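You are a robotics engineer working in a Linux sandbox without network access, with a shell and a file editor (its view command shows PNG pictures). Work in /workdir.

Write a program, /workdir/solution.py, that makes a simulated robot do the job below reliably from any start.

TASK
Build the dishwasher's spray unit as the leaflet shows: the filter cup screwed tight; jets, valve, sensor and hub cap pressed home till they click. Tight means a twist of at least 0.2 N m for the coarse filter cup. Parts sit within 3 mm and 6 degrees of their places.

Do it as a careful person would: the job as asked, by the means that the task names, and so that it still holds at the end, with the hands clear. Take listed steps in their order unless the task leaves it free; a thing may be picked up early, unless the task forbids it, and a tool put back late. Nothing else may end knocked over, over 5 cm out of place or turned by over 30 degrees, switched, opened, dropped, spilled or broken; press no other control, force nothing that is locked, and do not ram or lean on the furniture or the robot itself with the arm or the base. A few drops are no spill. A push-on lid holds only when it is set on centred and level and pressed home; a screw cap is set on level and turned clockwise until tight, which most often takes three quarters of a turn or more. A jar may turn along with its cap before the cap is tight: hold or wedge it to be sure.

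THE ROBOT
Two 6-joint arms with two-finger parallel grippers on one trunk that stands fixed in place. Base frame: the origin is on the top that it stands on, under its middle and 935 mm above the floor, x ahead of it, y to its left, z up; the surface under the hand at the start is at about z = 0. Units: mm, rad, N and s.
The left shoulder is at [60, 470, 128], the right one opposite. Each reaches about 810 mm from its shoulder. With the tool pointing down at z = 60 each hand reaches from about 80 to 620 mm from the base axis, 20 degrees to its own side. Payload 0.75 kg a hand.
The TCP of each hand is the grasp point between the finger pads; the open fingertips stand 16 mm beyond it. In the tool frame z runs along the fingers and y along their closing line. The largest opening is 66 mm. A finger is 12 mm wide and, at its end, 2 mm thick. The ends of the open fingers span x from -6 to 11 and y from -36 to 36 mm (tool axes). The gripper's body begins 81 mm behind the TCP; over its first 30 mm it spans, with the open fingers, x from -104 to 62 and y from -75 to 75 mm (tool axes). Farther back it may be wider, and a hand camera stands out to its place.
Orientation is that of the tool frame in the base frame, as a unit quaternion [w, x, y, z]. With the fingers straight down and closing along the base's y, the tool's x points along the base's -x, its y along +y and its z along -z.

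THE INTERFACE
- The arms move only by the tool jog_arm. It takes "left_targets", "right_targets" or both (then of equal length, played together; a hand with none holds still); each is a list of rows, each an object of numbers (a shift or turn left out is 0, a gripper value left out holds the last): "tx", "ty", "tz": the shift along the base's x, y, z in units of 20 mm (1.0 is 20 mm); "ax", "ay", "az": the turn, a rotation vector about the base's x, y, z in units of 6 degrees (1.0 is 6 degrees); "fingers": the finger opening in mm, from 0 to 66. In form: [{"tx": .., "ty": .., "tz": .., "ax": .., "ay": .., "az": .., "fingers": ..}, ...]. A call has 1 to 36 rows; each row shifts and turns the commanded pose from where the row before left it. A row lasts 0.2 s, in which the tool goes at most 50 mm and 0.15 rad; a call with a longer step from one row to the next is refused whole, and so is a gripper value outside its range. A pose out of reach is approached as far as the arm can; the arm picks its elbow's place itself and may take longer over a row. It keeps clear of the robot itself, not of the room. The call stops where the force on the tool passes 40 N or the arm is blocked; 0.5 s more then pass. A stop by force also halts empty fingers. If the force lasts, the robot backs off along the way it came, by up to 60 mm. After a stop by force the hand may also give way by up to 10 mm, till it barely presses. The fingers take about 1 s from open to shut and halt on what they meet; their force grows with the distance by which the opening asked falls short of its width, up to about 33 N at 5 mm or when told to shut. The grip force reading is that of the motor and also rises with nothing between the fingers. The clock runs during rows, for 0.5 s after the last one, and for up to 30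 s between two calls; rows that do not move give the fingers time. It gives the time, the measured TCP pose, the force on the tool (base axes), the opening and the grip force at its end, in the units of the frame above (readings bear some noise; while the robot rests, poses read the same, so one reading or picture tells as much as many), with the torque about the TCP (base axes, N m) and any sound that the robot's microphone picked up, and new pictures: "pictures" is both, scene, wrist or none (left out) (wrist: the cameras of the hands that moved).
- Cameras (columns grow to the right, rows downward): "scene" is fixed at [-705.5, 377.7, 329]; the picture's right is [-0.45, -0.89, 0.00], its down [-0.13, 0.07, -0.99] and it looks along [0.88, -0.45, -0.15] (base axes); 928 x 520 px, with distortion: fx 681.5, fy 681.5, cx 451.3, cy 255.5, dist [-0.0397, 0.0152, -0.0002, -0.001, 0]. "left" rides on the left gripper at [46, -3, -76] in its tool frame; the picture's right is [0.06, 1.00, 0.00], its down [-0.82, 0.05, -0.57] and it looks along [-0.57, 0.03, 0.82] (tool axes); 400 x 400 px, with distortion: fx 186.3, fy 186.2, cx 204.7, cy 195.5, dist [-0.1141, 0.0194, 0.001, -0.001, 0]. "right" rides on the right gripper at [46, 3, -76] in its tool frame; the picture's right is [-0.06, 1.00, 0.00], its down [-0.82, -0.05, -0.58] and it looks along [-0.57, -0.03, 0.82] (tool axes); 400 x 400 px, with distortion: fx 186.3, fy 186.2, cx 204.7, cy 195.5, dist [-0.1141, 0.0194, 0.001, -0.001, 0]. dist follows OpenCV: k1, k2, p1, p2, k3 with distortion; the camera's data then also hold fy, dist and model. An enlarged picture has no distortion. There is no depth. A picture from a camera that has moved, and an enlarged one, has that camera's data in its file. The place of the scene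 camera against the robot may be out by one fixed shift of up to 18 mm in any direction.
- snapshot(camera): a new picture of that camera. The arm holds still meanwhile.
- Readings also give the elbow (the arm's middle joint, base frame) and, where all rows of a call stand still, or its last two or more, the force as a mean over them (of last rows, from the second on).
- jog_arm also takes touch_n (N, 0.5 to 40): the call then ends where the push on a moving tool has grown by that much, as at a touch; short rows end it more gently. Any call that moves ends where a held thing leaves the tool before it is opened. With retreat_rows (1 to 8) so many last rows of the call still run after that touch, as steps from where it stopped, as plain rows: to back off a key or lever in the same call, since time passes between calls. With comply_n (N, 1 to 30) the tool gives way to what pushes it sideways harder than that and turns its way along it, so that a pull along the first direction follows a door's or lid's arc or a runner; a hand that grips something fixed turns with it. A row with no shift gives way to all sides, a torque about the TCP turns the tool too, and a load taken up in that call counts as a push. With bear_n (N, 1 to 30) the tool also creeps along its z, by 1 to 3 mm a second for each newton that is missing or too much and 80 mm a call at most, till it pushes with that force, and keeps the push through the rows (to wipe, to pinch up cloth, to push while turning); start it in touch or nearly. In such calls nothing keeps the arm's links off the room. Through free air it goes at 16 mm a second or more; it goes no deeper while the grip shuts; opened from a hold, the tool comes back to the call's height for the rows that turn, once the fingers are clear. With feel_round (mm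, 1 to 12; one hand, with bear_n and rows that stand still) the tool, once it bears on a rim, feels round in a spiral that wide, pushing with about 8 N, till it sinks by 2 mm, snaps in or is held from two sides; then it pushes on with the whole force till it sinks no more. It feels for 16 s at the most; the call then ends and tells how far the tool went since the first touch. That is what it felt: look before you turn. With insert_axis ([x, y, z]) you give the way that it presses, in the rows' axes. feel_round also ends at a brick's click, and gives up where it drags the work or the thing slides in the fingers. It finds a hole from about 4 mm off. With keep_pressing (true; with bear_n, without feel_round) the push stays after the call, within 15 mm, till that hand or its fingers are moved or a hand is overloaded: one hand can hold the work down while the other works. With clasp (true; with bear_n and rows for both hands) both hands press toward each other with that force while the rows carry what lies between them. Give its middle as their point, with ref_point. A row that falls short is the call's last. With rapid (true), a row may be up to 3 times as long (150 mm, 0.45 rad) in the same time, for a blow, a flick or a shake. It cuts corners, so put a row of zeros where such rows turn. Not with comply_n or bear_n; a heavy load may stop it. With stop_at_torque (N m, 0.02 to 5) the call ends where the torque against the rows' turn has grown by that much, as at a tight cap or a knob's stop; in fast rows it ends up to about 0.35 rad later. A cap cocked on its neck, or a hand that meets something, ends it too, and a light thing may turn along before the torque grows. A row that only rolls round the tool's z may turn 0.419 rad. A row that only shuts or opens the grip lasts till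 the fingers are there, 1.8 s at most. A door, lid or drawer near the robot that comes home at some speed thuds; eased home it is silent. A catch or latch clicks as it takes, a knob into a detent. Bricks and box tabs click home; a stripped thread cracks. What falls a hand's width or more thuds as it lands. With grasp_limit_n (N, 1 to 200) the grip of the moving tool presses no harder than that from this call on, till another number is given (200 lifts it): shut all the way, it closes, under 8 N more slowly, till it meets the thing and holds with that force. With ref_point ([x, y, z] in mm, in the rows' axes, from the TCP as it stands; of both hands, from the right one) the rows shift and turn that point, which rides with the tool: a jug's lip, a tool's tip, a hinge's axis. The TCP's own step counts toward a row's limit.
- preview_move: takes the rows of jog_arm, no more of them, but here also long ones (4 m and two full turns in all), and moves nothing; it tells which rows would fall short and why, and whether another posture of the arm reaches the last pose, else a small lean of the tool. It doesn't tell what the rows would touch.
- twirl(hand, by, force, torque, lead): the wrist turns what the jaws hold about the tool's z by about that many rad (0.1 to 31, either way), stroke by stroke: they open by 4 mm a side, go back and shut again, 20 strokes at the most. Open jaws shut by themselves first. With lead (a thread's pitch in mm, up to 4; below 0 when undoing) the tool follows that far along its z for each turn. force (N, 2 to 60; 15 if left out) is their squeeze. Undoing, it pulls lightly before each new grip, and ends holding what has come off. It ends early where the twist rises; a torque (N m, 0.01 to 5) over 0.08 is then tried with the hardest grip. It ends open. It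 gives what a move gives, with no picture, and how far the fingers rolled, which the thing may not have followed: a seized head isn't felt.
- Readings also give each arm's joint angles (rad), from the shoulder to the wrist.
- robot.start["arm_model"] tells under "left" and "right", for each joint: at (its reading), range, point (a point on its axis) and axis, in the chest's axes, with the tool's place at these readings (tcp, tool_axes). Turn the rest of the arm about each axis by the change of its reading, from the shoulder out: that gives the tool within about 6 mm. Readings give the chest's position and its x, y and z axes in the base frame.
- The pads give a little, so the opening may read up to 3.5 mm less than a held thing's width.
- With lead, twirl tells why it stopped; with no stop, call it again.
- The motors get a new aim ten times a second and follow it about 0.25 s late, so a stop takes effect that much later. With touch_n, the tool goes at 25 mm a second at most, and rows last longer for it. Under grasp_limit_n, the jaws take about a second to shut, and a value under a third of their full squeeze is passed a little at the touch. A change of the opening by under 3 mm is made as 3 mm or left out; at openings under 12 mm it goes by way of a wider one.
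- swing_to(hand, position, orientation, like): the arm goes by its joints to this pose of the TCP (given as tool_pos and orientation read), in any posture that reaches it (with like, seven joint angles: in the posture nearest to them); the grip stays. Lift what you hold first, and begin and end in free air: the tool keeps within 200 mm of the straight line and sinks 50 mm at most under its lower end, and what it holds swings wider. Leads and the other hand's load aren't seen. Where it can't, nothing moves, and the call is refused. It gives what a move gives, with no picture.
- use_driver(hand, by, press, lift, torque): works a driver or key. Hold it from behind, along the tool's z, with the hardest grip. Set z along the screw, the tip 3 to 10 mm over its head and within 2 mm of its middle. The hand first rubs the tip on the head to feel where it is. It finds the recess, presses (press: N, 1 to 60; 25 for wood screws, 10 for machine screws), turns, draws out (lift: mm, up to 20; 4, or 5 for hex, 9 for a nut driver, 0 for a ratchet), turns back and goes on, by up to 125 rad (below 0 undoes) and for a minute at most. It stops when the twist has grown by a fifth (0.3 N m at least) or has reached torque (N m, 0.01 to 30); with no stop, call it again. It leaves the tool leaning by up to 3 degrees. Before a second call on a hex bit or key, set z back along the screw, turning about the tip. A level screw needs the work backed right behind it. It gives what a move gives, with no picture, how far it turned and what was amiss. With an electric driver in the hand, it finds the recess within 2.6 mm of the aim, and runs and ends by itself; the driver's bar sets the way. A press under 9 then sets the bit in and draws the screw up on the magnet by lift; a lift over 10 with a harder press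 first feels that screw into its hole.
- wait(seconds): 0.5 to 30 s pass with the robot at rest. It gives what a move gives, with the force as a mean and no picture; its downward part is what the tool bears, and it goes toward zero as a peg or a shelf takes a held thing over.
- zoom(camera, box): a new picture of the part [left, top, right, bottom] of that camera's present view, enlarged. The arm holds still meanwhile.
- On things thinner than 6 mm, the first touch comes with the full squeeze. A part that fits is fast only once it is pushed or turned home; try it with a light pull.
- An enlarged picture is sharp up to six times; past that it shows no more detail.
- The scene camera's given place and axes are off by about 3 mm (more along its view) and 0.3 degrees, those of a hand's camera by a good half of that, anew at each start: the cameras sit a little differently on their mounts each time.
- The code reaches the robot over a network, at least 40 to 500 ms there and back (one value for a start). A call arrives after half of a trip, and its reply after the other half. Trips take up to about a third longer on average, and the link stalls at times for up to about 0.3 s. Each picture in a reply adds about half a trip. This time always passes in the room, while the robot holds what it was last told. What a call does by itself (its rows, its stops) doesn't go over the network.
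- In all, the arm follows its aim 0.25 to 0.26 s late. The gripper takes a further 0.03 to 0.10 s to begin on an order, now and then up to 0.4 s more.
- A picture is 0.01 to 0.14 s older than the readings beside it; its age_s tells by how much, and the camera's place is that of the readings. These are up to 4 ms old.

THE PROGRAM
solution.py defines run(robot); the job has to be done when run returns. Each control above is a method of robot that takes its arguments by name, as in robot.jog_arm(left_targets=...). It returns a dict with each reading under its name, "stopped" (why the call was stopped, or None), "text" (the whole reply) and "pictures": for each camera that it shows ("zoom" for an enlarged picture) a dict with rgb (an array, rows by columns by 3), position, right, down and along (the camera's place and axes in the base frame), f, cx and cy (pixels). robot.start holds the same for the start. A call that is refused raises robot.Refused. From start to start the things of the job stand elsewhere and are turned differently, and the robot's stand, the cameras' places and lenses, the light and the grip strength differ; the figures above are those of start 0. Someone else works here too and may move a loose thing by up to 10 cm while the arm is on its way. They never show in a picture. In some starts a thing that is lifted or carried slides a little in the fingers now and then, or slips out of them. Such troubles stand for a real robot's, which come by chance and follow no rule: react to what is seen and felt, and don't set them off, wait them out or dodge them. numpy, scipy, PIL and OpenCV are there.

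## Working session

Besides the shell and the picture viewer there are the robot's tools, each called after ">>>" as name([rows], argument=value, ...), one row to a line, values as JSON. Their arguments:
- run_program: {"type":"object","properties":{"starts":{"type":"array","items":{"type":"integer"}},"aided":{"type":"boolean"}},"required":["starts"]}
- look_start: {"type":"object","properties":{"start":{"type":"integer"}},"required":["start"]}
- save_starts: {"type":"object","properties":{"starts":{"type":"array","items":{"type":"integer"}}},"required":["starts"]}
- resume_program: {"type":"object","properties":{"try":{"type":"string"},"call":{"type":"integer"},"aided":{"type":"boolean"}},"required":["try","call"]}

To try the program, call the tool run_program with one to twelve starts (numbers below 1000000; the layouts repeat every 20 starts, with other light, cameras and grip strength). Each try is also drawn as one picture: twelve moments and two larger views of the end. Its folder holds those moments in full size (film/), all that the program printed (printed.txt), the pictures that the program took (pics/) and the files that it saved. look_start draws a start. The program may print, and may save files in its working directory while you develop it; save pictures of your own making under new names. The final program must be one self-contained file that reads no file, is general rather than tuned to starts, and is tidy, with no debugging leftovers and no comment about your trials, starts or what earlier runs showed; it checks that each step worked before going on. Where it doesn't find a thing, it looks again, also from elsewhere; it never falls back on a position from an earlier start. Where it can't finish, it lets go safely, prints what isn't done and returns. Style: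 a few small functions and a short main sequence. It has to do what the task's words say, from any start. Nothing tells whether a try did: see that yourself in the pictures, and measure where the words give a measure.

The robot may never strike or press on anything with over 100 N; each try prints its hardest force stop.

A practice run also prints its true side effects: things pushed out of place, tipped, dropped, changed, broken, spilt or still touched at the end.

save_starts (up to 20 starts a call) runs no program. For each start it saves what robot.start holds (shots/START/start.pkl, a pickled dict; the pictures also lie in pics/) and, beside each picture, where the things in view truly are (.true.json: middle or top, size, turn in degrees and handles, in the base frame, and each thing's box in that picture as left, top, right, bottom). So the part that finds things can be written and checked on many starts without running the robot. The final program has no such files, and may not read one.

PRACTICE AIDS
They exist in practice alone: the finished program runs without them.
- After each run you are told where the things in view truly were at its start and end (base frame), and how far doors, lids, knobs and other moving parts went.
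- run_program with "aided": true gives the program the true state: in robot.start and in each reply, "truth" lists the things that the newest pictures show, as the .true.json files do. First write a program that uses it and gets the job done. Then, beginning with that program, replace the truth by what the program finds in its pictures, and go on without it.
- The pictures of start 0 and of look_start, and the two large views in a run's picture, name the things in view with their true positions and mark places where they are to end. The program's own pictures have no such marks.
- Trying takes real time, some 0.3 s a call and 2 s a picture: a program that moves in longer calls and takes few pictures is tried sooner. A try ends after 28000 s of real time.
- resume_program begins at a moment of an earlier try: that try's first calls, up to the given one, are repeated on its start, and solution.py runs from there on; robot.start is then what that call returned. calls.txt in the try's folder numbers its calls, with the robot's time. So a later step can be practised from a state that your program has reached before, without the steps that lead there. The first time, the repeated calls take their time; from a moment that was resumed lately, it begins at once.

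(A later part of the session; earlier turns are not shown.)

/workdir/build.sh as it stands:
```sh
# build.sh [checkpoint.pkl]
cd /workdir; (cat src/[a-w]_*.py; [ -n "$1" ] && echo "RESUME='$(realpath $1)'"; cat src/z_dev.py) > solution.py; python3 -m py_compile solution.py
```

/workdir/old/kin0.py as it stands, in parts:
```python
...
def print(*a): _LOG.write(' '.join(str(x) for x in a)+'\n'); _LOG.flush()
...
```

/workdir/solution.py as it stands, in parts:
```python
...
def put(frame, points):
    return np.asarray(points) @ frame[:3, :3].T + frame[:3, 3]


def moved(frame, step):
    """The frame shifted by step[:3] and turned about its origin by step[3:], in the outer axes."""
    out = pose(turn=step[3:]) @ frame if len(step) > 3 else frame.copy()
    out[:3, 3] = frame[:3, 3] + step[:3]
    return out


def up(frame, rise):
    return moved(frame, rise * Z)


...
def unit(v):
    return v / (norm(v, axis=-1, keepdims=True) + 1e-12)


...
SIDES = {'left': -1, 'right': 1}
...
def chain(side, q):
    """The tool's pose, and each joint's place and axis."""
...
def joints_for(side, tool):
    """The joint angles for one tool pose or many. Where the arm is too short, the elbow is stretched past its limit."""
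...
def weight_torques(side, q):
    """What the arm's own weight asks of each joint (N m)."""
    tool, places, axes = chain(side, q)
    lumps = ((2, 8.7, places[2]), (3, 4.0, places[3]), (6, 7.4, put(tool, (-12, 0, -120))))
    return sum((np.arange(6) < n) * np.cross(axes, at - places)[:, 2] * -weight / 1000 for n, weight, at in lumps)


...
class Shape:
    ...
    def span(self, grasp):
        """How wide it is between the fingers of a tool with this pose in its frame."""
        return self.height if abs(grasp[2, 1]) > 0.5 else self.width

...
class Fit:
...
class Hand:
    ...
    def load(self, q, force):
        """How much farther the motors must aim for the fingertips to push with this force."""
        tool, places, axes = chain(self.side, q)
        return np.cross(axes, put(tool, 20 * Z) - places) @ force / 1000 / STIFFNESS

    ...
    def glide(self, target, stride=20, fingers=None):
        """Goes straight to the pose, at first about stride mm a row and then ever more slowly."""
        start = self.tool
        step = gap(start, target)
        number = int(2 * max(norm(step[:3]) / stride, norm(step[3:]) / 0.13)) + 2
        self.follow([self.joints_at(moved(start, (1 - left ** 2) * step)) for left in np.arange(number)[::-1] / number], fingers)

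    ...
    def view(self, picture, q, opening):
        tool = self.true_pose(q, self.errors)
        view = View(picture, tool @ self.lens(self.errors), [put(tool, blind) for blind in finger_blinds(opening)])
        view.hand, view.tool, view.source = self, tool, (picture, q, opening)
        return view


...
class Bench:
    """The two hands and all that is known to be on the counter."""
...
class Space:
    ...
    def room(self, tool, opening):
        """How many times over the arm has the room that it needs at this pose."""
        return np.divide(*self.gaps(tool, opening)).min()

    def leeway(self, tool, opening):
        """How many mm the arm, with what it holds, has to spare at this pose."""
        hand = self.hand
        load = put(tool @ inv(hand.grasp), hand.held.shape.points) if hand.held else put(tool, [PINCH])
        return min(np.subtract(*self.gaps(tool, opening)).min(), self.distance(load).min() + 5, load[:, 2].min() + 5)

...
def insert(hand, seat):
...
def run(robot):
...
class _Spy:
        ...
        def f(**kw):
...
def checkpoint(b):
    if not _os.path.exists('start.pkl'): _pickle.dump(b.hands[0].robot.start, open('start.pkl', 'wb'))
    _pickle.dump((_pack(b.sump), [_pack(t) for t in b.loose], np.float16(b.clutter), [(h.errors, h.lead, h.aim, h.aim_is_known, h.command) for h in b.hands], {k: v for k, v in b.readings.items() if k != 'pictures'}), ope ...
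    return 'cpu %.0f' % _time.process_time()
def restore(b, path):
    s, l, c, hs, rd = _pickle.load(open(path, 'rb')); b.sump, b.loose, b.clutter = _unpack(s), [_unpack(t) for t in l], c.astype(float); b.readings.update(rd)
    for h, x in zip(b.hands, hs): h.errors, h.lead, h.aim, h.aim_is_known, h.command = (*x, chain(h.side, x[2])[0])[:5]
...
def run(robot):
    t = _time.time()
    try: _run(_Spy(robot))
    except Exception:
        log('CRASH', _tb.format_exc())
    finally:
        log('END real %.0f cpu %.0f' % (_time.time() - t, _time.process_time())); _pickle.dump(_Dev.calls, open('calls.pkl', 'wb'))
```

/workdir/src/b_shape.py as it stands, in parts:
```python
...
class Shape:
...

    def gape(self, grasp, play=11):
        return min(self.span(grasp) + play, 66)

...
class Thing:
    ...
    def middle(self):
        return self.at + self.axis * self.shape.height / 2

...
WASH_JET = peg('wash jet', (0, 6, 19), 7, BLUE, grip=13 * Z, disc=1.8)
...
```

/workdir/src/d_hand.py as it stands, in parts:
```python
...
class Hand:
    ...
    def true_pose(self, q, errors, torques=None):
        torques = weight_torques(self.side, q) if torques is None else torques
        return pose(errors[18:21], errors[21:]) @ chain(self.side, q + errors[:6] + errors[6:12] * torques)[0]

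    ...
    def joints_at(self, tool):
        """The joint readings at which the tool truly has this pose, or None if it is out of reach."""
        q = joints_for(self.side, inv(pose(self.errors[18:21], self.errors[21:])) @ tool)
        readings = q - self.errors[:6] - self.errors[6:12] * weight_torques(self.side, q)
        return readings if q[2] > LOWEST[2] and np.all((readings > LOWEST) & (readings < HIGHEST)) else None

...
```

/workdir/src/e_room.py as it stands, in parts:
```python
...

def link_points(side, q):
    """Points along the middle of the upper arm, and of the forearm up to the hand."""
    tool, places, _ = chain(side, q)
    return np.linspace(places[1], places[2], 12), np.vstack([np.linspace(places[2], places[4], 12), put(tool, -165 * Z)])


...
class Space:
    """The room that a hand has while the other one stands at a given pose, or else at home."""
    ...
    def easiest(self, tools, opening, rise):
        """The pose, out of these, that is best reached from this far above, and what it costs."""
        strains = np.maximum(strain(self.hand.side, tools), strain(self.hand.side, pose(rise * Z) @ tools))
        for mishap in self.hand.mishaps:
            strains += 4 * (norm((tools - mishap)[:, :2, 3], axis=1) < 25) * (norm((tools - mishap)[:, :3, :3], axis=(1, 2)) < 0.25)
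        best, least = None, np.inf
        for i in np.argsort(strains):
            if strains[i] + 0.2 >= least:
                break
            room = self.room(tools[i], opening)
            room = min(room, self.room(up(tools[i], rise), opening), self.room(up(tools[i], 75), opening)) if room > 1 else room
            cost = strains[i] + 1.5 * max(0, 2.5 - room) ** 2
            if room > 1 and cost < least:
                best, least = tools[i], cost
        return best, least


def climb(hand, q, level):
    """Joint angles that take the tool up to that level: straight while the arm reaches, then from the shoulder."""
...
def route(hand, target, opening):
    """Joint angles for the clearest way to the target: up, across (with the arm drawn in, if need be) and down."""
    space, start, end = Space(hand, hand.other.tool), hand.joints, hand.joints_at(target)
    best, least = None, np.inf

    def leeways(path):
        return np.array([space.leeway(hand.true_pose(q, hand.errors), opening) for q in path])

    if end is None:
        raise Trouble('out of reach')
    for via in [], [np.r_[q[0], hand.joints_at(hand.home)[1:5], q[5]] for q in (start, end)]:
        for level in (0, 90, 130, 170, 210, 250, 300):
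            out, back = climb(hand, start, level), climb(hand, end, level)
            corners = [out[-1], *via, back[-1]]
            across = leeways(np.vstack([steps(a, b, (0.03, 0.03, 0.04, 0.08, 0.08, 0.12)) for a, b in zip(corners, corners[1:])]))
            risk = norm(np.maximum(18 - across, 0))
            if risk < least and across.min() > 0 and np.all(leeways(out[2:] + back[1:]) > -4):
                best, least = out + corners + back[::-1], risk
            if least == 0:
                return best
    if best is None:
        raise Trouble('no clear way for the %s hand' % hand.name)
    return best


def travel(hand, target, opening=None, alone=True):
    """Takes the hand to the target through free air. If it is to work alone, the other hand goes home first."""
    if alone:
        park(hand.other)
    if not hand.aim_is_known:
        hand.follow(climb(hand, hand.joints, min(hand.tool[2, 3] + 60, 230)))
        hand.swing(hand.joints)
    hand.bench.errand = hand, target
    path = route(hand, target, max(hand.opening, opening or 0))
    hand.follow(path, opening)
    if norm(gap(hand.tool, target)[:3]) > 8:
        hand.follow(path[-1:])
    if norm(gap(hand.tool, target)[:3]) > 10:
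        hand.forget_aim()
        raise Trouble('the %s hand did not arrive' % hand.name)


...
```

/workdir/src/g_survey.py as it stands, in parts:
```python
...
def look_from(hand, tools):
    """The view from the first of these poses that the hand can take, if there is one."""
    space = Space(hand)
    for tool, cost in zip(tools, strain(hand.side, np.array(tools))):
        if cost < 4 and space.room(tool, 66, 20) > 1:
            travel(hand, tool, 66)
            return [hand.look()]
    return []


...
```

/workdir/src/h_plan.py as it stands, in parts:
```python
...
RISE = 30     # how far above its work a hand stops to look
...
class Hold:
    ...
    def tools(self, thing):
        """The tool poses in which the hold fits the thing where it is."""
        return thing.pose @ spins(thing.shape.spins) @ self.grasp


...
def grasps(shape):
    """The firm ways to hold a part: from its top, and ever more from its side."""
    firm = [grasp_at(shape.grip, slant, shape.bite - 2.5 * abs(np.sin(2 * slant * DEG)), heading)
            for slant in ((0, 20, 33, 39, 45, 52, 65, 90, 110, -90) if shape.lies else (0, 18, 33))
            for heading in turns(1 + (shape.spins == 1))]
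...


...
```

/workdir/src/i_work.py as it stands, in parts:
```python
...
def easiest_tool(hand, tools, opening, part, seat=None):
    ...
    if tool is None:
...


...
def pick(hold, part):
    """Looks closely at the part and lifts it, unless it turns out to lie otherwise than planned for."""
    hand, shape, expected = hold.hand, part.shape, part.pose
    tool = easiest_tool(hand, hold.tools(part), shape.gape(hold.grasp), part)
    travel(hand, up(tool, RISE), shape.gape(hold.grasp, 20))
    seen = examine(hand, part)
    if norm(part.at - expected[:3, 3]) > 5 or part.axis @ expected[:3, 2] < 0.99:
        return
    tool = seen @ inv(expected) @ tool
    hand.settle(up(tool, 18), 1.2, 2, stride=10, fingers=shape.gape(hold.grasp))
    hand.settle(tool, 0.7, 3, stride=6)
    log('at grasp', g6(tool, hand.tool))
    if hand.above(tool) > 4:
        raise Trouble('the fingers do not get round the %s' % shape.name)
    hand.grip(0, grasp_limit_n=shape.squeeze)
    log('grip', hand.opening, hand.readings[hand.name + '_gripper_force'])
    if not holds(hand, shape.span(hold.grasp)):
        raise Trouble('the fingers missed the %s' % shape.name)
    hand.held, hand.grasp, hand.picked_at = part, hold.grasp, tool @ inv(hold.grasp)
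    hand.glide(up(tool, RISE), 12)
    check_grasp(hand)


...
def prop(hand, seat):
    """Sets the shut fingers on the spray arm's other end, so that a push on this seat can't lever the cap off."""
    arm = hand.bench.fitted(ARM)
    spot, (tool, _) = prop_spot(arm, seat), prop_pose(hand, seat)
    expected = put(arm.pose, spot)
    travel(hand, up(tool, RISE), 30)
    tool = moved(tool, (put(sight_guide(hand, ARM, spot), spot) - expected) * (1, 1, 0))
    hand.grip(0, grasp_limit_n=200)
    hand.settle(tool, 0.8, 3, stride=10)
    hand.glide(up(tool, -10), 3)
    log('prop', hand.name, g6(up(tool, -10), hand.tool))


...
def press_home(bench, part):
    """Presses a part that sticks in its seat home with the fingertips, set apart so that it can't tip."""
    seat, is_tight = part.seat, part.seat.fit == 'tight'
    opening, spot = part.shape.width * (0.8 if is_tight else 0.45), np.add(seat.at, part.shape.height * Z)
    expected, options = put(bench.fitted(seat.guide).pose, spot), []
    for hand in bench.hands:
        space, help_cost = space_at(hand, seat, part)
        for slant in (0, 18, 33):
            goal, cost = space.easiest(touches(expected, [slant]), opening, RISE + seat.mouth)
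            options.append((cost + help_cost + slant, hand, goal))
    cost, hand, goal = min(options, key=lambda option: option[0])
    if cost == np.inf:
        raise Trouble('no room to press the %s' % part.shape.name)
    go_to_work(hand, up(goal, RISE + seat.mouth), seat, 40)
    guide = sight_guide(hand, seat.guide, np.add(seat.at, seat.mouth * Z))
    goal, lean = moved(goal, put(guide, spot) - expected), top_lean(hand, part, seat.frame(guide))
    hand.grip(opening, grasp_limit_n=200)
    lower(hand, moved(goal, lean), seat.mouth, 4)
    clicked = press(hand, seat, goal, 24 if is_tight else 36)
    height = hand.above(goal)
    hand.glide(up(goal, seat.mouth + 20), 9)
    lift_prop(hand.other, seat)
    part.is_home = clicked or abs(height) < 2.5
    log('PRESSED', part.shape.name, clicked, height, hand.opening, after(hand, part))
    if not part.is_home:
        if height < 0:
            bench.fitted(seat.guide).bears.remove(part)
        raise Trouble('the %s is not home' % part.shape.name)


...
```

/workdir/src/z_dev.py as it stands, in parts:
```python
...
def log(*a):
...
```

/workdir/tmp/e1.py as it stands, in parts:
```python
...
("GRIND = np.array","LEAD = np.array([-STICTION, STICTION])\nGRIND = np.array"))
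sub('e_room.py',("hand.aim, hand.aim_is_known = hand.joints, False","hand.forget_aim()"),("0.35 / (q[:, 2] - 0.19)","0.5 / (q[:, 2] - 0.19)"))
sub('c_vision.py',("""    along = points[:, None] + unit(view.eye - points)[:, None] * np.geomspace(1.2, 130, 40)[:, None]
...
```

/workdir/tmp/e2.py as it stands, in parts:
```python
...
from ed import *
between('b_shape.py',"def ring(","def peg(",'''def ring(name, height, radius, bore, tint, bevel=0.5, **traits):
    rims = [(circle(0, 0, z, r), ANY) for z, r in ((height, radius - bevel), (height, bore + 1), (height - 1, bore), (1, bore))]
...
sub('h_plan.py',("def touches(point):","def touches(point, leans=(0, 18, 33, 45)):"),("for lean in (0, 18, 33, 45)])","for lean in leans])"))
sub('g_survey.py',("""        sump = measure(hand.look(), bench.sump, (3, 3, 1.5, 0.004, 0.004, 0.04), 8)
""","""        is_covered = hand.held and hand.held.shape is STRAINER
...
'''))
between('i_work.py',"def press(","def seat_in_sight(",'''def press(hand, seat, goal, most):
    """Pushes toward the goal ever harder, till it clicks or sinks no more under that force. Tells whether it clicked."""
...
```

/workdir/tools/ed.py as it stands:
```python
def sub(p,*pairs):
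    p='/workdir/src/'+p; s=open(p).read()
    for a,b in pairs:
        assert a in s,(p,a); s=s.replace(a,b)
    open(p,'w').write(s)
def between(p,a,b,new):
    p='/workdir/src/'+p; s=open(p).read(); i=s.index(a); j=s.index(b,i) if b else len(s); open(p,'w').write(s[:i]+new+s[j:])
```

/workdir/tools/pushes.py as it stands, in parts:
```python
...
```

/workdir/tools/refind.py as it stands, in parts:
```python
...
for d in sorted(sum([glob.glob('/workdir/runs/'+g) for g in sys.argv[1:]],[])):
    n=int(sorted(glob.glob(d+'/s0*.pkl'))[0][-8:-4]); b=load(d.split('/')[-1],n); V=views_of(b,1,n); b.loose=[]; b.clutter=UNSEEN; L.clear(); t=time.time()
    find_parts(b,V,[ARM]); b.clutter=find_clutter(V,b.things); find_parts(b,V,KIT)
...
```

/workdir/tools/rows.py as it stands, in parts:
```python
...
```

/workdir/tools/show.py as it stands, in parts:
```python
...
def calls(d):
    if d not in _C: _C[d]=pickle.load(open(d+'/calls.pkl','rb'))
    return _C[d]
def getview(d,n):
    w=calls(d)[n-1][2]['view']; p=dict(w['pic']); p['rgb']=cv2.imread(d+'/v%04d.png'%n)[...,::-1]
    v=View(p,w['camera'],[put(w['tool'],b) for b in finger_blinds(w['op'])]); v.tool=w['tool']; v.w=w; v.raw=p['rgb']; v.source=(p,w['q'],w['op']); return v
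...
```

>>> run_program(starts=[26,27,28,29,30,31,32,33,34,35])

```text
start 26: the program ran to its end; ended at 13 s after 8 calls; force stops 0; side effects: none; picture: runs/026_start26/film.png
truly, at the start (base frame, mm): dishwasher sump middle [247.0, -92.0, 67.0], turned 43.0 degrees; fine filter tube middle [334.0, -267.0, 23.0], turned -87.0 degrees; flat strainer middle [384.0, -433.0, 10.0], turned -92.0 degrees; hub seal middle [309.0, 124.0, 4.0], turned 90.0 degrees; bearing ring middle [241.0, -468.0, 5.0], turned -67.0 degrees; bare spray arm middle [492.0, -198.0, 9.0], turned -91.0 degrees; thrust ring middle [429.0, -219.0, 4.0], turned 166.0 degrees; drain check valve middle [223.0, 87.0, 12.0], turned -89.0 degrees; water sensor middle [330.0, 198.0, 10.0], turned -123.0 degrees; coarse filter cup middle [245.0, -375.0, 26.0], turned 112.0 degrees; wash jet middle [307.0, 306.0, 7.0], turned 34.0 degrees; wash jet middle [407.0, 15.0, 7.0], turned 28.0 degrees; wash jet middle [385.0, 104.0, 7.0], turned 6.0 degrees; drive jet middle [263.0, 164.0, 7.0], turned 160.0 degrees; wash jet middle [265.0, 83.0, 7.0], turned 23.0 degrees; wash jet middle [406.0, -59.0, 7.0], turned -6.0 degrees
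truly, at the end (base frame, mm): dishwasher sump middle [247.0, -92.0, 67.0], turned 43.0 degrees; fine filter tube middle [334.0, -267.0, 23.0], turned -87.0 degrees; flat strainer middle [384.0, -433.0, 10.0], turned -92.0 degrees; hub seal middle [309.0, 124.0, 4.0], turned 90.0 degrees; bearing ring middle [241.0, -468.0, 5.0], turned -67.0 degrees; bare spray arm middle [492.0, -198.0, 9.0], turned -91.0 degrees; thrust ring middle [429.0, -219.0, 4.0], turned 166.0 degrees; drain check valve middle [223.0, 87.0, 12.0], turned -89.0 degrees; water sensor middle [330.0, 198.0, 10.0], turned -123.0 degrees; coarse filter cup middle [245.0, -375.0, 26.0], turned 112.0 degrees; wash jet middle [307.0, 306.0, 7.0], turned 34.0 degrees; wash jet middle [407.0, 15.0, 7.0], turned 28.0 degrees; wash jet middle [385.0, 104.0, 7.0], turned 6.0 degrees; drive jet middle [263.0, 164.0, 7.0], turned 160.0 degrees; wash jet middle [265.0, 83.0, 7.0], turned 23.0 degrees; wash jet middle [406.0, -59.0, 7.0], turned -6.0 degrees

start 27: the program ran to its end; ended at 12 s after 8 calls; force stops 0; side effects: none; picture: runs/026_start27/film.png
truly, at the start (base frame, mm): dishwasher sump middle [291.0, -112.0, 67.0], turned -89.0 degrees; fine filter tube middle [320.0, -272.0, 23.0], turned 104.0 degrees; flat strainer middle [423.0, -473.0, 10.0], turned -94.0 degrees; hub seal middle [357.0, 60.0, 4.0], turned -21.0 degrees; bearing ring middle [235.0, -466.0, 5.0], turned -100.0 degrees; bare spray arm middle [495.0, -205.0, 9.0], turned -91.0 degrees; thrust ring middle [412.0, -265.0, 4.0], turned -80.0 degrees; drain check valve middle [229.0, 87.0, 12.0], turned -96.0 degrees; water sensor middle [293.0, 100.0, 10.0], turned -64.0 degrees; coarse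 filter cup middle [226.0, -375.0, 26.0], turned 163.0 degrees; wash jet middle [314.0, 249.0, 7.0], turned -175.0 degrees; wash jet middle [300.0, 56.0, 7.0], turned 162.0 degrees; drive jet middle [379.0, 144.0, 7.0], turned -127.0 degrees; wash jet middle [322.0, 206.0, 7.0], turned -61.0 degrees; wash jet middle [324.0, 154.0, 7.0], turned 90.0 degrees; wash jet middle [274.0, 328.0, 7.0], turned 46.0 degrees
truly, at the end (base frame, mm): dishwasher sump middle [291.0, -112.0, 67.0], turned -89.0 degrees; fine filter tube middle [320.0, -272.0, 23.0], turned 104.0 degrees; flat strainer middle [423.0, -473.0, 10.0], turned -94.0 degrees; hub seal middle [357.0, 60.0, 4.0], turned -21.0 degrees; bearing ring middle [235.0, -466.0, 5.0], turned -100.0 degrees; bare spray arm middle [495.0, -205.0, 9.0], turned -91.0 degrees; thrust ring middle [412.0, -265.0, 4.0], turned -80.0 degrees; drain check valve middle [229.0, 87.0, 12.0], turned -96.0 degrees; water sensor middle [293.0, 100.0, 10.0], turned -64.0 degrees; coarse filter cup middle [226.0, -375.0, 26.0], turned 163.0 degrees; wash jet middle [314.0, 249.0, 7.0], turned -175.0 degrees; wash jet middle [300.0, 56.0, 7.0], turned 162.0 degrees; drive jet middle [379.0, 144.0, 7.0], turned -127.0 degrees; wash jet middle [322.0, 206.0, 7.0], turned -61.0 degrees; wash jet middle [324.0, 154.0, 7.0], turned 90.0 degrees; wash jet middle [274.0, 328.0, 7.0], turned 46.0 degrees

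start 28: the program ran to its end; ended at 14 s after 8 calls; force stops 0; side effects: none; picture: runs/026_start28/film.png
truly, at the start (base frame, mm): dishwasher sump middle [248.0, -79.0, 67.0], turned -104.0 degrees; fine filter tube middle [326.0, -269.0, 23.0], turned 126.0 degrees; flat strainer middle [373.0, -462.0, 10.0], turned -73.0 degrees; hub seal middle [402.0, 327.0, 4.0], turned 49.0 degrees; bearing ring middle [233.0, -489.0, 5.0], turned -140.0 degrees; bare spray arm middle [493.0, -230.0, 9.0], turned -91.0 degrees; thrust ring middle [413.0, -248.0, 4.0], turned -33.0 degrees; drain check valve middle [222.0, 78.0, 12.0], turned -98.0 degrees; water sensor middle [283.0, 224.0, 10.0], turned 104.0 degrees; coarse filter cup middle [266.0, -275.0, 26.0], turned -13.0 degrees; wash jet middle [63.0, -39.0, 7.0], turned -77.0 degrees; wash jet middle [297.0, 299.0, 7.0], turned 137.0 degrees; wash jet middle [362.0, 147.0, 7.0], turned 26.0 degrees; drive jet middle [266.0, 132.0, 7.0], turned 163.0 degrees; wash jet middle [379.0, 9.0, 7.0], turned 151.0 degrees; wash jet middle [391.0, 244.0, 7.0], turned -144.0 degrees
truly, at the end (base frame, mm): dishwasher sump middle [248.0, -79.0, 67.0], turned -104.0 degrees; fine filter tube middle [326.0, -269.0, 23.0], turned 126.0 degrees; flat strainer middle [373.0, -462.0, 10.0], turned -73.0 degrees; hub seal middle [402.0, 327.0, 4.0], turned 49.0 degrees; bearing ring middle [233.0, -489.0, 5.0], turned -140.0 degrees; bare spray arm middle [493.0, -230.0, 9.0], turned -91.0 degrees; thrust ring middle [413.0, -248.0, 4.0], turned -33.0 degrees; drain check valve middle [222.0, 78.0, 12.0], turned -98.0 degrees; water sensor middle [283.0, 224.0, 10.0], turned 104.0 degrees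; coarse filter cup middle [266.0, -275.0, 26.0], turned -13.0 degrees; wash jet middle [63.0, -39.0, 7.0], turned -77.0 degrees; wash jet middle [297.0, 299.0, 7.0], turned 137.0 degrees; wash jet middle [362.0, 147.0, 7.0], turned 26.0 degrees; drive jet middle [266.0, 132.0, 7.0], turned 163.0 degrees; wash jet middle [379.0, 9.0, 7.0], turned 151.0 degrees; wash jet middle [391.0, 244.0, 7.0], turned -144.0 degrees

start 29: the program ran to its end; ended at 14 s after 8 calls; force stops 0; side effects: none; picture: runs/026_start29/film.png
truly, at the start (base frame, mm): dishwasher sump middle [261.0, -129.0, 67.0], turned -170.0 degrees; fine filter tube middle [381.0, -303.0, 23.0], turned 126.0 degrees; flat strainer middle [391.0, -450.0, 10.0], turned -85.0 degrees; hub seal middle [246.0, 265.0, 4.0], turned -94.0 degrees; bearing ring middle [239.0, -456.0, 5.0], turned -92.0 degrees; bare spray arm middle [508.0, -216.0, 9.0], turned -85.0 degrees; thrust ring middle [434.0, -175.0, 4.0], turned -50.0 degrees; drain check valve middle [226.0, 42.0, 12.0], turned -72.0 degrees; water sensor middle [308.0, 33.0, 10.0], turned -63.0 degrees; coarse filter cup middle [258.0, -392.0, 35.0], turned -90.0 degrees; wash jet middle [412.0, -115.0, 7.0], turned -153.0 degrees; wash jet middle [334.0, 157.0, 7.0], turned 23.0 degrees; wash jet middle [290.0, 333.0, 7.0], turned 113.0 degrees; drive jet middle [375.0, 0.0, 7.0], turned -176.0 degrees; wash jet middle [363.0, 48.0, 7.0], turned 51.0 degrees; wash jet middle [232.0, 115.0, 7.0], turned 68.0 degrees
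truly, at the end (base frame, mm): dishwasher sump middle [261.0, -129.0, 67.0], turned -170.0 degrees; fine filter tube middle [381.0, -303.0, 23.0], turned 126.0 degrees; flat strainer middle [391.0, -450.0, 10.0], turned -85.0 degrees; hub seal middle [246.0, 265.0, 4.0], turned -94.0 degrees; bearing ring middle [239.0, -456.0, 5.0], turned -92.0 degrees; bare spray arm middle [508.0, -216.0, 9.0], turned -85.0 degrees; thrust ring middle [434.0, -175.0, 4.0], turned -50.0 degrees; drain check valve middle [226.0, 42.0, 12.0], turned -72.0 degrees; water sensor middle [308.0, 33.0, 10.0], turned -63.0 degrees; coarse filter cup middle [258.0, -392.0, 35.0], turned -90.0 degrees; wash jet middle [412.0, -115.0, 7.0], turned -153.0 degrees; wash jet middle [334.0, 157.0, 7.0], turned 23.0 degrees; wash jet middle [290.0, 333.0, 7.0], turned 113.0 degrees; drive jet middle [375.0, 0.0, 7.0], turned -176.0 degrees; wash jet middle [363.0, 48.0, 7.0], turned 51.0 degrees; wash jet middle [232.0, 115.0, 7.0], turned 68.0 degrees

start 30: the program ran to its end; ended at 14 s after 8 calls; force stops 0; side effects: none; picture: runs/026_start30/film.png
truly, at the start (base frame, mm): dishwasher sump middle [247.0, -134.0, 67.0], turned 3.0 degrees; fine filter tube middle [332.0, -273.0, 23.0], turned -89.0 degrees; flat strainer middle [376.0, -434.0, 10.0], turned -96.0 degrees; hub seal middle [244.0, 228.0, 4.0], turned 147.0 degrees; bearing ring middle [257.0, -452.0, 5.0], turned -99.0 degrees; bare spray arm middle [505.0, -312.0, 9.0], turned -90.0 degrees; thrust ring middle [444.0, -134.0, 4.0], turned 55.0 degrees; drain check valve middle [228.0, 75.0, 12.0], turned -90.0 degrees; water sensor middle [334.0, 103.0, 10.0], turned 48.0 degrees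; coarse filter cup middle [241.0, -336.0, 26.0], turned -127.0 degrees; wash jet middle [166.0, 17.0, 7.0], turned 42.0 degrees; wash jet middle [288.0, -23.0, 7.0], turned 10.0 degrees; wash jet middle [46.0, 130.0, 7.0], turned 134.0 degrees; drive jet middle [349.0, 184.0, 7.0], turned -124.0 degrees; wash jet middle [247.0, 33.0, 7.0], turned 80.0 degrees; wash jet middle [321.0, 19.0, 7.0], turned -59.0 degrees
truly, at the end (base frame, mm): dishwasher sump middle [247.0, -134.0, 67.0], turned 3.0 degrees; fine filter tube middle [332.0, -273.0, 23.0], turned -89.0 degrees; flat strainer middle [376.0, -434.0, 10.0], turned -96.0 degrees; hub seal middle [244.0, 228.0, 4.0], turned 147.0 degrees; bearing ring middle [257.0, -452.0, 5.0], turned -99.0 degrees; bare spray arm middle [505.0, -312.0, 9.0], turned -90.0 degrees; thrust ring middle [444.0, -134.0, 4.0], turned 55.0 degrees; drain check valve middle [228.0, 75.0, 12.0], turned -90.0 degrees; water sensor middle [334.0, 103.0, 10.0], turned 48.0 degrees; coarse filter cup middle [241.0, -336.0, 26.0], turned -127.0 degrees; wash jet middle [166.0, 17.0, 7.0], turned 42.0 degrees; wash jet middle [288.0, -23.0, 7.0], turned 10.0 degrees; wash jet middle [46.0, 130.0, 7.0], turned 134.0 degrees; drive jet middle [349.0, 184.0, 7.0], turned -124.0 degrees; wash jet middle [247.0, 33.0, 7.0], turned 80.0 degrees; wash jet middle [321.0, 19.0, 7.0], turned -59.0 degrees

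start 31: the program ran to its end; ended at 12 s after 8 calls; force stops 0; side effects: none; picture: runs/026_start31/film.png
truly, at the start (base frame, mm): dishwasher sump middle [286.0, -87.0, 67.0], turned -89.0 degrees; fine filter tube middle [243.0, -330.0, 23.0], turned -77.0 degrees; flat strainer middle [409.0, -468.0, 10.0], turned -93.0 degrees; hub seal middle [369.0, 95.0, 4.0], turned -164.0 degrees; bearing ring middle [284.0, -246.0, 5.0], turned -176.0 degrees; bare spray arm middle [537.0, -245.0, 9.0], turned -91.0 degrees; thrust ring middle [431.0, -199.0, 4.0], turned -105.0 degrees; drain check valve middle [221.0, 74.0, 12.0], turned -70.0 degrees; water sensor middle [352.0, 220.0, 10.0], turned 59.0 degrees; coarse filter cup middle [213.0, -428.0, 26.0], turned -157.0 degrees; wash jet middle [262.0, 153.0, 7.0], turned 74.0 degrees; wash jet middle [110.0, 86.0, 7.0], turned -134.0 degrees; drive jet middle [268.0, 58.0, 7.0], turned 71.0 degrees; wash jet middle [398.0, 197.0, 7.0], turned -132.0 degrees; wash jet middle [267.0, 349.0, 7.0], turned -53.0 degrees; wash jet middle [463.0, -50.0, 7.0], turned 132.0 degrees
truly, at the end (base frame, mm): dishwasher sump middle [286.0, -87.0, 67.0], turned -89.0 degrees; fine filter tube middle [243.0, -330.0, 23.0], turned -77.0 degrees; flat strainer middle [409.0, -468.0, 10.0], turned -93.0 degrees; hub seal middle [369.0, 95.0, 4.0], turned -164.0 degrees; bearing ring middle [284.0, -246.0, 5.0], turned -176.0 degrees; bare spray arm middle [537.0, -245.0, 9.0], turned -91.0 degrees; thrust ring middle [431.0, -199.0, 4.0], turned -105.0 degrees; drain check valve middle [221.0, 74.0, 12.0], turned -70.0 degrees; water sensor middle [352.0, 220.0, 10.0], turned 59.0 degrees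; coarse filter cup middle [213.0, -428.0, 26.0], turned -157.0 degrees; wash jet middle [262.0, 153.0, 7.0], turned 74.0 degrees; wash jet middle [110.0, 86.0, 7.0], turned -134.0 degrees; drive jet middle [268.0, 58.0, 7.0], turned 71.0 degrees; wash jet middle [398.0, 197.0, 7.0], turned -132.0 degrees; wash jet middle [267.0, 349.0, 7.0], turned -53.0 degrees; wash jet middle [463.0, -50.0, 7.0], turned 132.0 degrees

start 32: the program ran to its end; ended at 12 s after 8 calls; force stops 0; side effects: none; picture: runs/026_start32/film.png
truly, at the start (base frame, mm): dishwasher sump middle [257.0, -124.0, 67.0], turned -100.0 degrees; fine filter tube middle [255.0, -413.0, 23.0], turned 79.0 degrees; flat strainer middle [399.0, -454.0, 10.0], turned -90.0 degrees; hub seal middle [291.0, 63.0, 4.0], turned -7.0 degrees; bearing ring middle [238.0, -319.0, 5.0], turned 82.0 degrees; bare spray arm middle [509.0, -251.0, 9.0], turned -91.0 degrees; thrust ring middle [327.0, -284.0, 4.0], turned 15.0 degrees; drain check valve middle [228.0, 58.0, 12.0], turned -88.0 degrees; water sensor middle [387.0, 321.0, 10.0], turned 169.0 degrees; coarse filter cup middle [392.0, -316.0, 26.0], turned -158.0 degrees; wash jet middle [362.0, 67.0, 7.0], turned 24.0 degrees; wash jet middle [400.0, 259.0, 7.0], turned -55.0 degrees; wash jet middle [168.0, 188.0, 7.0], turned 149.0 degrees; drive jet middle [410.0, -155.0, 7.0], turned 65.0 degrees; wash jet middle [242.0, 222.0, 7.0], turned 22.0 degrees; wash jet middle [249.0, 334.0, 7.0], turned 140.0 degrees
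truly, at the end (base frame, mm): dishwasher sump middle [257.0, -124.0, 67.0], turned -100.0 degrees; fine filter tube middle [255.0, -413.0, 23.0], turned 79.0 degrees; flat strainer middle [399.0, -454.0, 10.0], turned -90.0 degrees; hub seal middle [291.0, 63.0, 4.0], turned -7.0 degrees; bearing ring middle [238.0, -319.0, 5.0], turned 82.0 degrees; bare spray arm middle [509.0, -251.0, 9.0], turned -91.0 degrees; thrust ring middle [327.0, -284.0, 4.0], turned 15.0 degrees; drain check valve middle [228.0, 58.0, 12.0], turned -88.0 degrees; water sensor middle [387.0, 321.0, 10.0], turned 169.0 degrees; coarse filter cup middle [392.0, -316.0, 26.0], turned -158.0 degrees; wash jet middle [362.0, 67.0, 7.0], turned 24.0 degrees; wash jet middle [400.0, 259.0, 7.0], turned -55.0 degrees; wash jet middle [168.0, 188.0, 7.0], turned 149.0 degrees; drive jet middle [410.0, -155.0, 7.0], turned 65.0 degrees; wash jet middle [242.0, 222.0, 7.0], turned 22.0 degrees; wash jet middle [249.0, 334.0, 7.0], turned 140.0 degrees

start 33: the program ran to its end; ended at 12 s after 8 calls; force stops 0; side effects: none; picture: runs/026_start33/film.png
truly, at the start (base frame, mm): dishwasher sump middle [298.0, -117.0, 67.0], turned -97.0 degrees; fine filter tube middle [233.0, -290.0, 23.0], turned 150.0 degrees; flat strainer middle [407.0, -442.0, 10.0], turned -82.0 degrees; hub seal middle [325.0, 39.0, 4.0], turned 45.0 degrees; bearing ring middle [233.0, -480.0, 5.0], turned -90.0 degrees; bare spray arm middle [517.0, -229.0, 9.0], turned -91.0 degrees; thrust ring middle [344.0, -277.0, 4.0], turned -100.0 degrees; drain check valve middle [224.0, 72.0, 12.0], turned -87.0 degrees; water sensor middle [276.0, 208.0, 10.0], turned -156.0 degrees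; coarse filter cup middle [292.0, -414.0, 35.0], turned -89.0 degrees; wash jet middle [369.0, 160.0, 7.0], turned -110.0 degrees; wash jet middle [318.0, 230.0, 7.0], turned -116.0 degrees; wash jet middle [136.0, 198.0, 7.0], turned -122.0 degrees; drive jet middle [304.0, 132.0, 7.0], turned 108.0 degrees; wash jet middle [278.0, 56.0, 7.0], turned 91.0 degrees; wash jet middle [330.0, 92.0, 7.0], turned 58.0 degrees
truly, at the end (base frame, mm): dishwasher sump middle [298.0, -117.0, 67.0], turned -97.0 degrees; fine filter tube middle [233.0, -290.0, 23.0], turned 150.0 degrees; flat strainer middle [407.0, -442.0, 10.0], turned -82.0 degrees; hub seal middle [325.0, 39.0, 4.0], turned 45.0 degrees; bearing ring middle [233.0, -480.0, 5.0], turned -90.0 degrees; bare spray arm middle [517.0, -229.0, 9.0], turned -91.0 degrees; thrust ring middle [344.0, -277.0, 4.0], turned -100.0 degrees; drain check valve middle [224.0, 72.0, 12.0], turned -87.0 degrees; water sensor middle [276.0, 208.0, 10.0], turned -156.0 degrees; coarse filter cup middle [292.0, -414.0, 35.0], turned -89.0 degrees; wash jet middle [369.0, 160.0, 7.0], turned -110.0 degrees; wash jet middle [318.0, 230.0, 7.0], turned -116.0 degrees; wash jet middle [136.0, 198.0, 7.0], turned -122.0 degrees; drive jet middle [304.0, 132.0, 7.0], turned 108.0 degrees; wash jet middle [278.0, 56.0, 7.0], turned 91.0 degrees; wash jet middle [330.0, 92.0, 7.0], turned 58.0 degrees

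start 34: the program ran to its end; ended at 10 s after 8 calls; force stops 0; side effects: none; picture: runs/026_start34/film.png
truly, at the start (base frame, mm): dishwasher sump middle [235.0, -101.0, 67.0], turned 93.0 degrees; fine filter tube middle [269.0, -285.0, 23.0], turned 13.0 degrees; flat strainer middle [389.0, -432.0, 10.0], turned -87.0 degrees; hub seal middle [397.0, 242.0, 4.0], turned 39.0 degrees; bearing ring middle [233.0, -480.0, 5.0], turned -90.0 degrees; bare spray arm middle [498.0, -208.0, 9.0], turned -87.0 degrees; thrust ring middle [285.0, -476.0, 4.0], turned 158.0 degrees; drain check valve middle [229.0, 108.0, 12.0], turned -63.0 degrees; water sensor middle [386.0, -248.0, 10.0], turned 165.0 degrees; coarse filter cup middle [255.0, -369.0, 35.0], turned -112.0 degrees; wash jet middle [320.0, 51.0, 7.0], turned -141.0 degrees; wash jet middle [353.0, 89.0, 7.0], turned 176.0 degrees; wash jet middle [173.0, 40.0, 7.0], turned 136.0 degrees; drive jet middle [328.0, 233.0, 7.0], turned -51.0 degrees; wash jet middle [364.0, 149.0, 7.0], turned -89.0 degrees; wash jet middle [376.0, -30.0, 7.0], turned -32.0 degrees
truly, at the end (base frame, mm): dishwasher sump middle [235.0, -101.0, 67.0], turned 93.0 degrees; fine filter tube middle [269.0, -285.0, 23.0], turned 13.0 degrees; flat strainer middle [389.0, -432.0, 10.0], turned -87.0 degrees; hub seal middle [397.0, 242.0, 4.0], turned 39.0 degrees; bearing ring middle [233.0, -480.0, 5.0], turned -90.0 degrees; bare spray arm middle [498.0, -208.0, 9.0], turned -87.0 degrees; thrust ring middle [285.0, -476.0, 4.0], turned 158.0 degrees; drain check valve middle [229.0, 108.0, 12.0], turned -63.0 degrees; water sensor middle [386.0, -248.0, 10.0], turned 165.0 degrees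; coarse filter cup middle [255.0, -369.0, 35.0], turned -112.0 degrees; wash jet middle [320.0, 51.0, 7.0], turned -141.0 degrees; wash jet middle [353.0, 89.0, 7.0], turned 176.0 degrees; wash jet middle [173.0, 40.0, 7.0], turned 136.0 degrees; drive jet middle [328.0, 233.0, 7.0], turned -51.0 degrees; wash jet middle [364.0, 149.0, 7.0], turned -89.0 degrees; wash jet middle [376.0, -30.0, 7.0], turned -32.0 degrees

start 35: the program ran to its end; ended at 12 s after 8 calls; force stops 0; side effects: none; picture: runs/026_start35/film.png
truly, at the start (base frame, mm): dishwasher sump middle [223.0, -119.0, 67.0], turned -167.0 degrees; fine filter tube middle [269.0, -275.0, 23.0], turned 31.0 degrees; flat strainer middle [372.0, -435.0, 10.0], turned -99.0 degrees; hub seal middle [303.0, 71.0, 4.0], turned 9.0 degrees; bearing ring middle [259.0, -480.0, 5.0], turned -82.0 degrees; bare spray arm middle [495.0, -228.0, 9.0], turned -90.0 degrees; thrust ring middle [412.0, -250.0, 4.0], turned 33.0 degrees; drain check valve middle [222.0, 81.0, 12.0], turned -100.0 degrees; water sensor middle [369.0, 169.0, 10.0], turned -118.0 degrees; coarse filter cup middle [237.0, -381.0, 26.0], turned 158.0 degrees; wash jet middle [335.0, 26.0, 7.0], turned 38.0 degrees; wash jet middle [325.0, 191.0, 7.0], turned -2.0 degrees; wash jet middle [48.0, 220.0, 7.0], turned -110.0 degrees; drive jet middle [392.0, -75.0, 7.0], turned 81.0 degrees; wash jet middle [388.0, -14.0, 7.0], turned -147.0 degrees; wash jet middle [368.0, 104.0, 7.0], turned 170.0 degrees
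truly, at the end (base frame, mm): dishwasher sump middle [223.0, -119.0, 67.0], turned -167.0 degrees; fine filter tube middle [269.0, -275.0, 23.0], turned 31.0 degrees; flat strainer middle [372.0, -435.0, 10.0], turned -99.0 degrees; hub seal middle [303.0, 71.0, 4.0], turned 9.0 degrees; bearing ring middle [259.0, -480.0, 5.0], turned -82.0 degrees; bare spray arm middle [495.0, -228.0, 9.0], turned -90.0 degrees; thrust ring middle [412.0, -250.0, 4.0], turned 33.0 degrees; drain check valve middle [222.0, 81.0, 12.0], turned -100.0 degrees; water sensor middle [369.0, 169.0, 10.0], turned -118.0 degrees; coarse filter cup middle [237.0, -381.0, 26.0], turned 158.0 degrees; wash jet middle [335.0, 26.0, 7.0], turned 38.0 degrees; wash jet middle [325.0, 191.0, 7.0], turned -2.0 degrees; wash jet middle [48.0, 220.0, 7.0], turned -110.0 degrees; drive jet middle [392.0, -75.0, 7.0], turned 81.0 degrees; wash jet middle [388.0, -14.0, 7.0], turned -147.0 degrees; wash jet middle [368.0, 104.0, 7.0], turned 170.0 degrees
```

```bash
cd /workdir && ./lg 026_start26 | head; cat tools/fake.py | head -70
```

```text
/workdir/runs/026_start26
 8 12.9 CRASH Traceback (most recent call last):
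 File "solution.py", line 1710, in run
 try: _run(_Spy(robot))
 ~~~~^^^^^^^^^^^^^
 File "solution.py", line 1622, in run
 (search if bench.sump else survey)(bench, next(headings))
 ~~~~~~~~~~~~~~~~~~~~~~~~~~~~~~~~~~^^^^^^^^^^^^^^^^^^^^^^^
 File "solution.py", line 989, in survey
 views = overview(bench, heading)
"""kinematic stand-in for the robot, to catch slips in the code"""
import sys; sys.path.insert(0,'/workdir'); import os; os.chdir('/workdir/tmp')
import solution as s, numpy as np, pickle, json
class Fake:
    Refused=ValueError
    def __init__(f,n):
        f.start=pickle.load(open(f'/workdir/shots/{n}/start.pkl','rb')); f.start['truth']=json.load(open(f'/workdir/shots/{n}/pics/000_scene.true.json'))['things']; f.r=dict(f.start)
        f.T={h:s.chain(k,np.delete(f.r[h+'_joint angles'],2))[0] for h,k in s.SIDES.items()}
        f.M={h:np.linalg.inv(f.T[h])@s.camera_reading(f.start['pictures'][h]) for h in f.T}
    def reply(f,dt,**k):
        for h,sd in s.SIDES.items():
            q=s.joints_for(sd,f.T[h]); q=q+s.DROOP*s.weight_torques(sd,q); f.r[h+'_joint angles']=np.insert(q,2,0); f.r[h+'_tool_pos']=s.chain(sd,q)[0][:3,3]
        f.r['clock']+=dt; return dict(f.r,stopped=None,text='clock',**k)
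    def jog_arm(f,**kw):
        for h in f.T:
            for r in kw.get(h+'_targets',[]):
                g=np.array([r[k] for k in s.ROW_KEYS])*s.ROW_UNITS; assert s.norm(g[:3])<50 and s.norm(g[3:])<.15 and len(kw[h+'_targets'])<37
                f.T[h]=s.moved(f.T[h],np.array([r[k] for k in s.ROW_KEYS])*s.ROW_UNITS); n=len(kw[h+'_targets'])
                if 'fingers' in r: f.r[h+'_opening']=r['fingers']
        return f.reply(n*.2+.7)
    def swing_to(f,hand,like,**k): f.T[hand]=s.chain(s.SIDES[hand],np.delete(like,2))[0]; return f.reply(1)
    def snapshot(f,camera,box=None):
        C=f.T[camera]@f.M[camera]; p=dict(f.start['pictures'][camera],position=C[:3,3],right=C[:3,0],down=C[:3,1],along=C[:3,2]); return f.reply(.3,pictures={camera:p,'zoom':p})
    zoom=snapshot
if __name__=='__main__':
    s.STICTION*=0; s.GRIND*=0; s.run(Fake(int(sys.argv[1])))
```

```bash
cd /workdir && ./lg 026_start26 | tail -8 | head -6; python3 - <<'EOF'
import sys; sys.path.insert(0,'tools')
from ed import *
sub('g_survey.py',("space.room(tool, 66, 20) > 1","space.leeway(tool, 66) > 20"))
EOF
cat > tools/fake.py <<'EOF'
"""fake.py RUN | fake.py N (layout from shots): kinematic stand-in; the survey replays RUN's pictures, later fits are an oracle"""
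import sys,os,glob,pickle,json,time; sys.path.insert(0,'/workdir')
import solution as s, numpy as np, cv2
arg=sys.argv[1]; os.makedirs('/workdir/tmp/fake'+arg,exist_ok=True); os.chdir('/workdir/tmp/fake'+arg)
class Fake:
    Refused=ValueError
    def __init__(f,start,pics=()):
        f.start=start; f.r=dict(start); f.pics=list(pics)
        f.T={h:s.chain(k,np.delete(f.r[h+'_joint angles'],2))[0] for h,k in s.SIDES.items()}
    def reply(f,dt,text='',**k):
        for h,sd in s.SIDES.items():
            q=a=s.joints_for(sd,f.T[h])
            for _ in range(2): q=a+s.DROOP*s.weight_torques(sd,q)
            f.r[h+'_joint angles']=np.insert(q,2,0); f.r[h+'_tool_pos']=s.chain(sd,q)[0][:3,3]
        f.r['clock']+=dt; return {**f.r,'stopped':None,'text':'clock'+text,**k}
    def jog_arm(f,**kw):
        for h in f.T:
            for r in kw.get(h+'_targets',[]):
                g=np.array([r[k] for k in s.ROW_KEYS])*s.ROW_UNITS; n=len(kw[h+'_targets']); assert s.norm(g[:3])<50 and s.norm(g[3:])<.15 and n<37
                f.T[h]=s.moved(f.T[h],g)
                if 'fingers' in r:
                    H=next(x for x in B.hands if x.name==h); tip=s.put(H.tool,s.PINCH-3*s.Z); w=r['fingers']; assert 0<=w<=66
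                    near=[t for t in B.things if t.shape.grip is not None and min(s.norm(s.put(t.pose,t.shape.grip)-tip),s.norm(t.middle-tip))<7]
                    f.r[h+'_opening']=near[0].shape.span(s.inv(near[0].pose)@H.tool)-1.6 if w==0 and near else w
        assert len({len(v) for k,v in kw.items() if 'targets' in k})==1
        return f.reply(n*.2+.7)
    def swing_to(f,hand,like,**k): f.T[hand]=s.chain(s.SIDES[hand],np.delete(like,2))[0]; return f.reply(1)
    def snapshot(f,camera,box=None):
        if f.pics:
            w,rgb=f.pics.pop(0); assert w['hand']==camera; q=w['q']
            return f.reply(.3,pictures={camera:dict(w['pic'],rgb=rgb)},**{camera+'_joint angles':np.insert(q,2,0),camera+'_tool_pos':s.chain(s.SIDES[camera],q)[0][:3,3]})
        p=f.start['pictures'][camera]; return f.reply(.3,pictures={camera:p,'zoom':p})
    zoom=snapshot
def oracle():
    s.fit=lambda view,thing,*a,**k: s.Fit(.8,thing.pose,100); s.after=lambda *a:''; cv2.imwrite=lambda *a:0; s.checkpoint=lambda b:'cpu %.0f'%time.process_time()
    rng=np.random.default_rng(int(sys.argv[2]) if len(sys.argv)>2 else 0)
    def rev(view,part):
        if not part.shape.disc or any(part.discs) or s.unit(view.eye-part.at)@part.axis<.55: return False
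        r=part.is_lying and rng.random()<.5; part.discs=((0 if r else 3,),()); return r
    s.is_reversed=rev
    def push(p):
        if p[0][2]>=6: B.heard+='snap'
        p[0][0].glide(s.up(p[0][0].tool,-1))
    s.push=push
    def rolled(tool,a,_r=s.rolled):
        for h in F.T: F.r[h+'_moment']=[0,0,.6 if a<-2 else .1]
        return _r(tool,a)
    s.rolled=rolled
s.LEAD*=0; s.GRIND*=0
_i=s.Bench.__init__
def init(self,robot):
    global B; B=self; _i(self,robot)
s.Bench.__init__=init
if '_' in arg:
    d='/workdir/runs/'+arg; n=int(sorted(glob.glob(d+'/s0*.pkl'))[0][-8:-4]); C=pickle.load(open(d+'/calls.pkl','rb'))
    F=Fake(pickle.load(open(d+'/start.pkl','rb')),[(c[2]['view'],cv2.imread(d+'/v%04d.png'%i)[...,::-1]) for i,c in enumerate(C[:n],1) if 'view' in c[2]])
    _s=s.survey
    def survey(b,h):
        if os.environ.get('REPLAY'): _s(b,h)
        else:
            aims=[(h.aim,h.command) for h in b.hands]; s.restore(b,d+'/s%04d.pkl'%n); b.readings.update(F.r)
            for h,(a,c) in zip(b.hands,aims): h.aim,h.command,h.lead=a,c,s.LEAD
        F.pics=[]; oracle()
    s.survey=survey; s.search=lambda b,h:0
s.run(F)
EOF
bash build.sh; (REPLAY=1 python3 tools/fake.py 025_start1 &  python3 tools/fake.py 025_start4; wait); for r in 1 4; do grep -E -A12 "CRASH" tmp/fake025_start$r/log.txt | tail -30;  grep -E "TROUBLE|END|found" tmp/fake025_start$r/log.txt; done
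```

```text
 for view in look_from(hand, [pose((x, -y * hand.side, z)) @ attitude(heading * hand.side) for z in (220, 190)])]
 ~~~~~~~~~^^^^^^^^^^^^^^^^^^^^^^^^^^^^^^^^^^^^^^^^^^^^^^^^^^^^^^^^^^^^^^^^^^^^^^^^^^^^^^^^^^^^^^^^^^
 File "solution.py", line 966, in look_from
 if cost < 4 and space.room(tool, 66, 20) > 1:
 ~~~~~~~~~~^^^^^^^^^^^^^^
TypeError: Space.room() takes 3 positional arguments but 4 were given
The spray unit is built.
The spray unit is built.
  74  124.4 found 18 []
 539 1087.7 END real 88 cpu 89
 191  371.9 TROUBLE no clear way for the right hand
 193  373.7 TROUBLE no clear way for the right hand
 195  375.5 TROUBLE no clear way for the right hand
 560 1109.8 END real 100 cpu 99
```

```bash
cd /workdir && grep -B1 -A3 TROUBLE tmp/fake025_start4/log.txt | grep plan; python3 - <<'EOF'
import sys; sys.path.insert(0,'tools')
from cp import *
b=load('025_start4',396); l,r=b.hands
part=min(b.loose,key=lambda p:norm(p.middle[:2]-(465,-44))); G=grasps(WASH_JET)[6]
T=up(easiest_tool(r,Hold(r,G).tools(part),25,part),30); sp=Space(r,l.tool); print(r.opening)
for op in 66,34:
    print([round(float(sp.leeway(r.true_pose(q,r.errors),op))) for q in climb(r,r.joints_at(T),300)])
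EOF
```

```text
 190  368.2 plan wash jet 3.47 (465,-44,-173) > R65 > (425,-315,119)
 193  373.7 plan wash jet 7.47 (465,-44,-173) > R65 > (425,-315,119)
 195  375.5 plan wash jet 11.47 (465,-44,-173) > R65 > (425,-315,119)
 197  377.3 plan wash jet 13.04 (465,-44,-173) > Re90 > (425,-315,119)
57.4
[-6, -7, -5, 2, 12, 28, 28, 28, 28, 28, 28]
[-1, 1, 4, 13, 22, 28, 28, 28, 28, 28, 28]
```

```bash
cd /workdir && python3 - <<'EOF'
import sys; sys.path.insert(0,'tools')
from ed import *
sub('e_room.py',
 ("    def leeways(path):\n        return np.array([space.leeway(hand.true_pose(q, hand.errors), opening) for q in path])","    def leeways(path, width=max(hand.opening, opening)):\n        return np.array([space.leeway(hand.true_pose(q, hand.errors), width) for q in path])"),
 ("np.all(leeways(out[2:] + back[1:]) > -4)","np.all(np.r_[leeways(out[2:]), leeways(back[1:], opening)] > -4)"),
 ("route(hand, target, max(hand.opening, opening or 0))","route(hand, target, opening or hand.opening)"),
 ("            room = min(room, self.room(up(tools[i], rise), opening), self.room(up(tools[i], 75), opening)) if room > 1 else room\n",
  "            if room > 1:\n                room = min(room, *(self.room(up(tools[i], height), wide(opening)) for height in (rise, 75)))\n"),
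 ("def link_points(",'def wide(opening):\n    """The opening through which a hand looks before it works with this one."""\n    return np.clip(opening + 9, 34, 66)\n\n\ndef link_points('))
sub('i_work.py',("shape.gape(hold.grasp, 20)","wide(shape.gape(hold.grasp))"),("travel(hand, up(tool, RISE), 30)","travel(hand, up(tool, RISE), wide(0))"),("seat, 40)","seat, wide(opening))"))
sub('b_shape.py',("def gape(self, grasp, play=11):\n        return min(self.span(grasp) + play, 66)","def gape(self, grasp):\n        return min(self.span(grasp) + 11, 66)"))
EOF
cat > smoke <<'EOF'
#!/bin/bash
# smoke RUN... : offline logic test, two at a time
cd /workdir; bash build.sh; printf '%s\n' "$@" | xargs -P2 -n1 python3 tools/fake.py
for r in "$@"; do echo "# $r"; grep -A40 CRASH tmp/fake$r/log.txt | grep -v '\^\|~~' | tail -9; grep -E "TROUBLE|END|found" tmp/fake$r/log.txt; done
EOF
chmod +x smoke; ./smoke 025_start3 025_start4
```

```text
The spray unit is built.
The spray unit is built.
# 025_start3
 530 1089.8 END real 143 cpu 139
# 025_start4
 539 1074.7 END real 109 cpu 107
```

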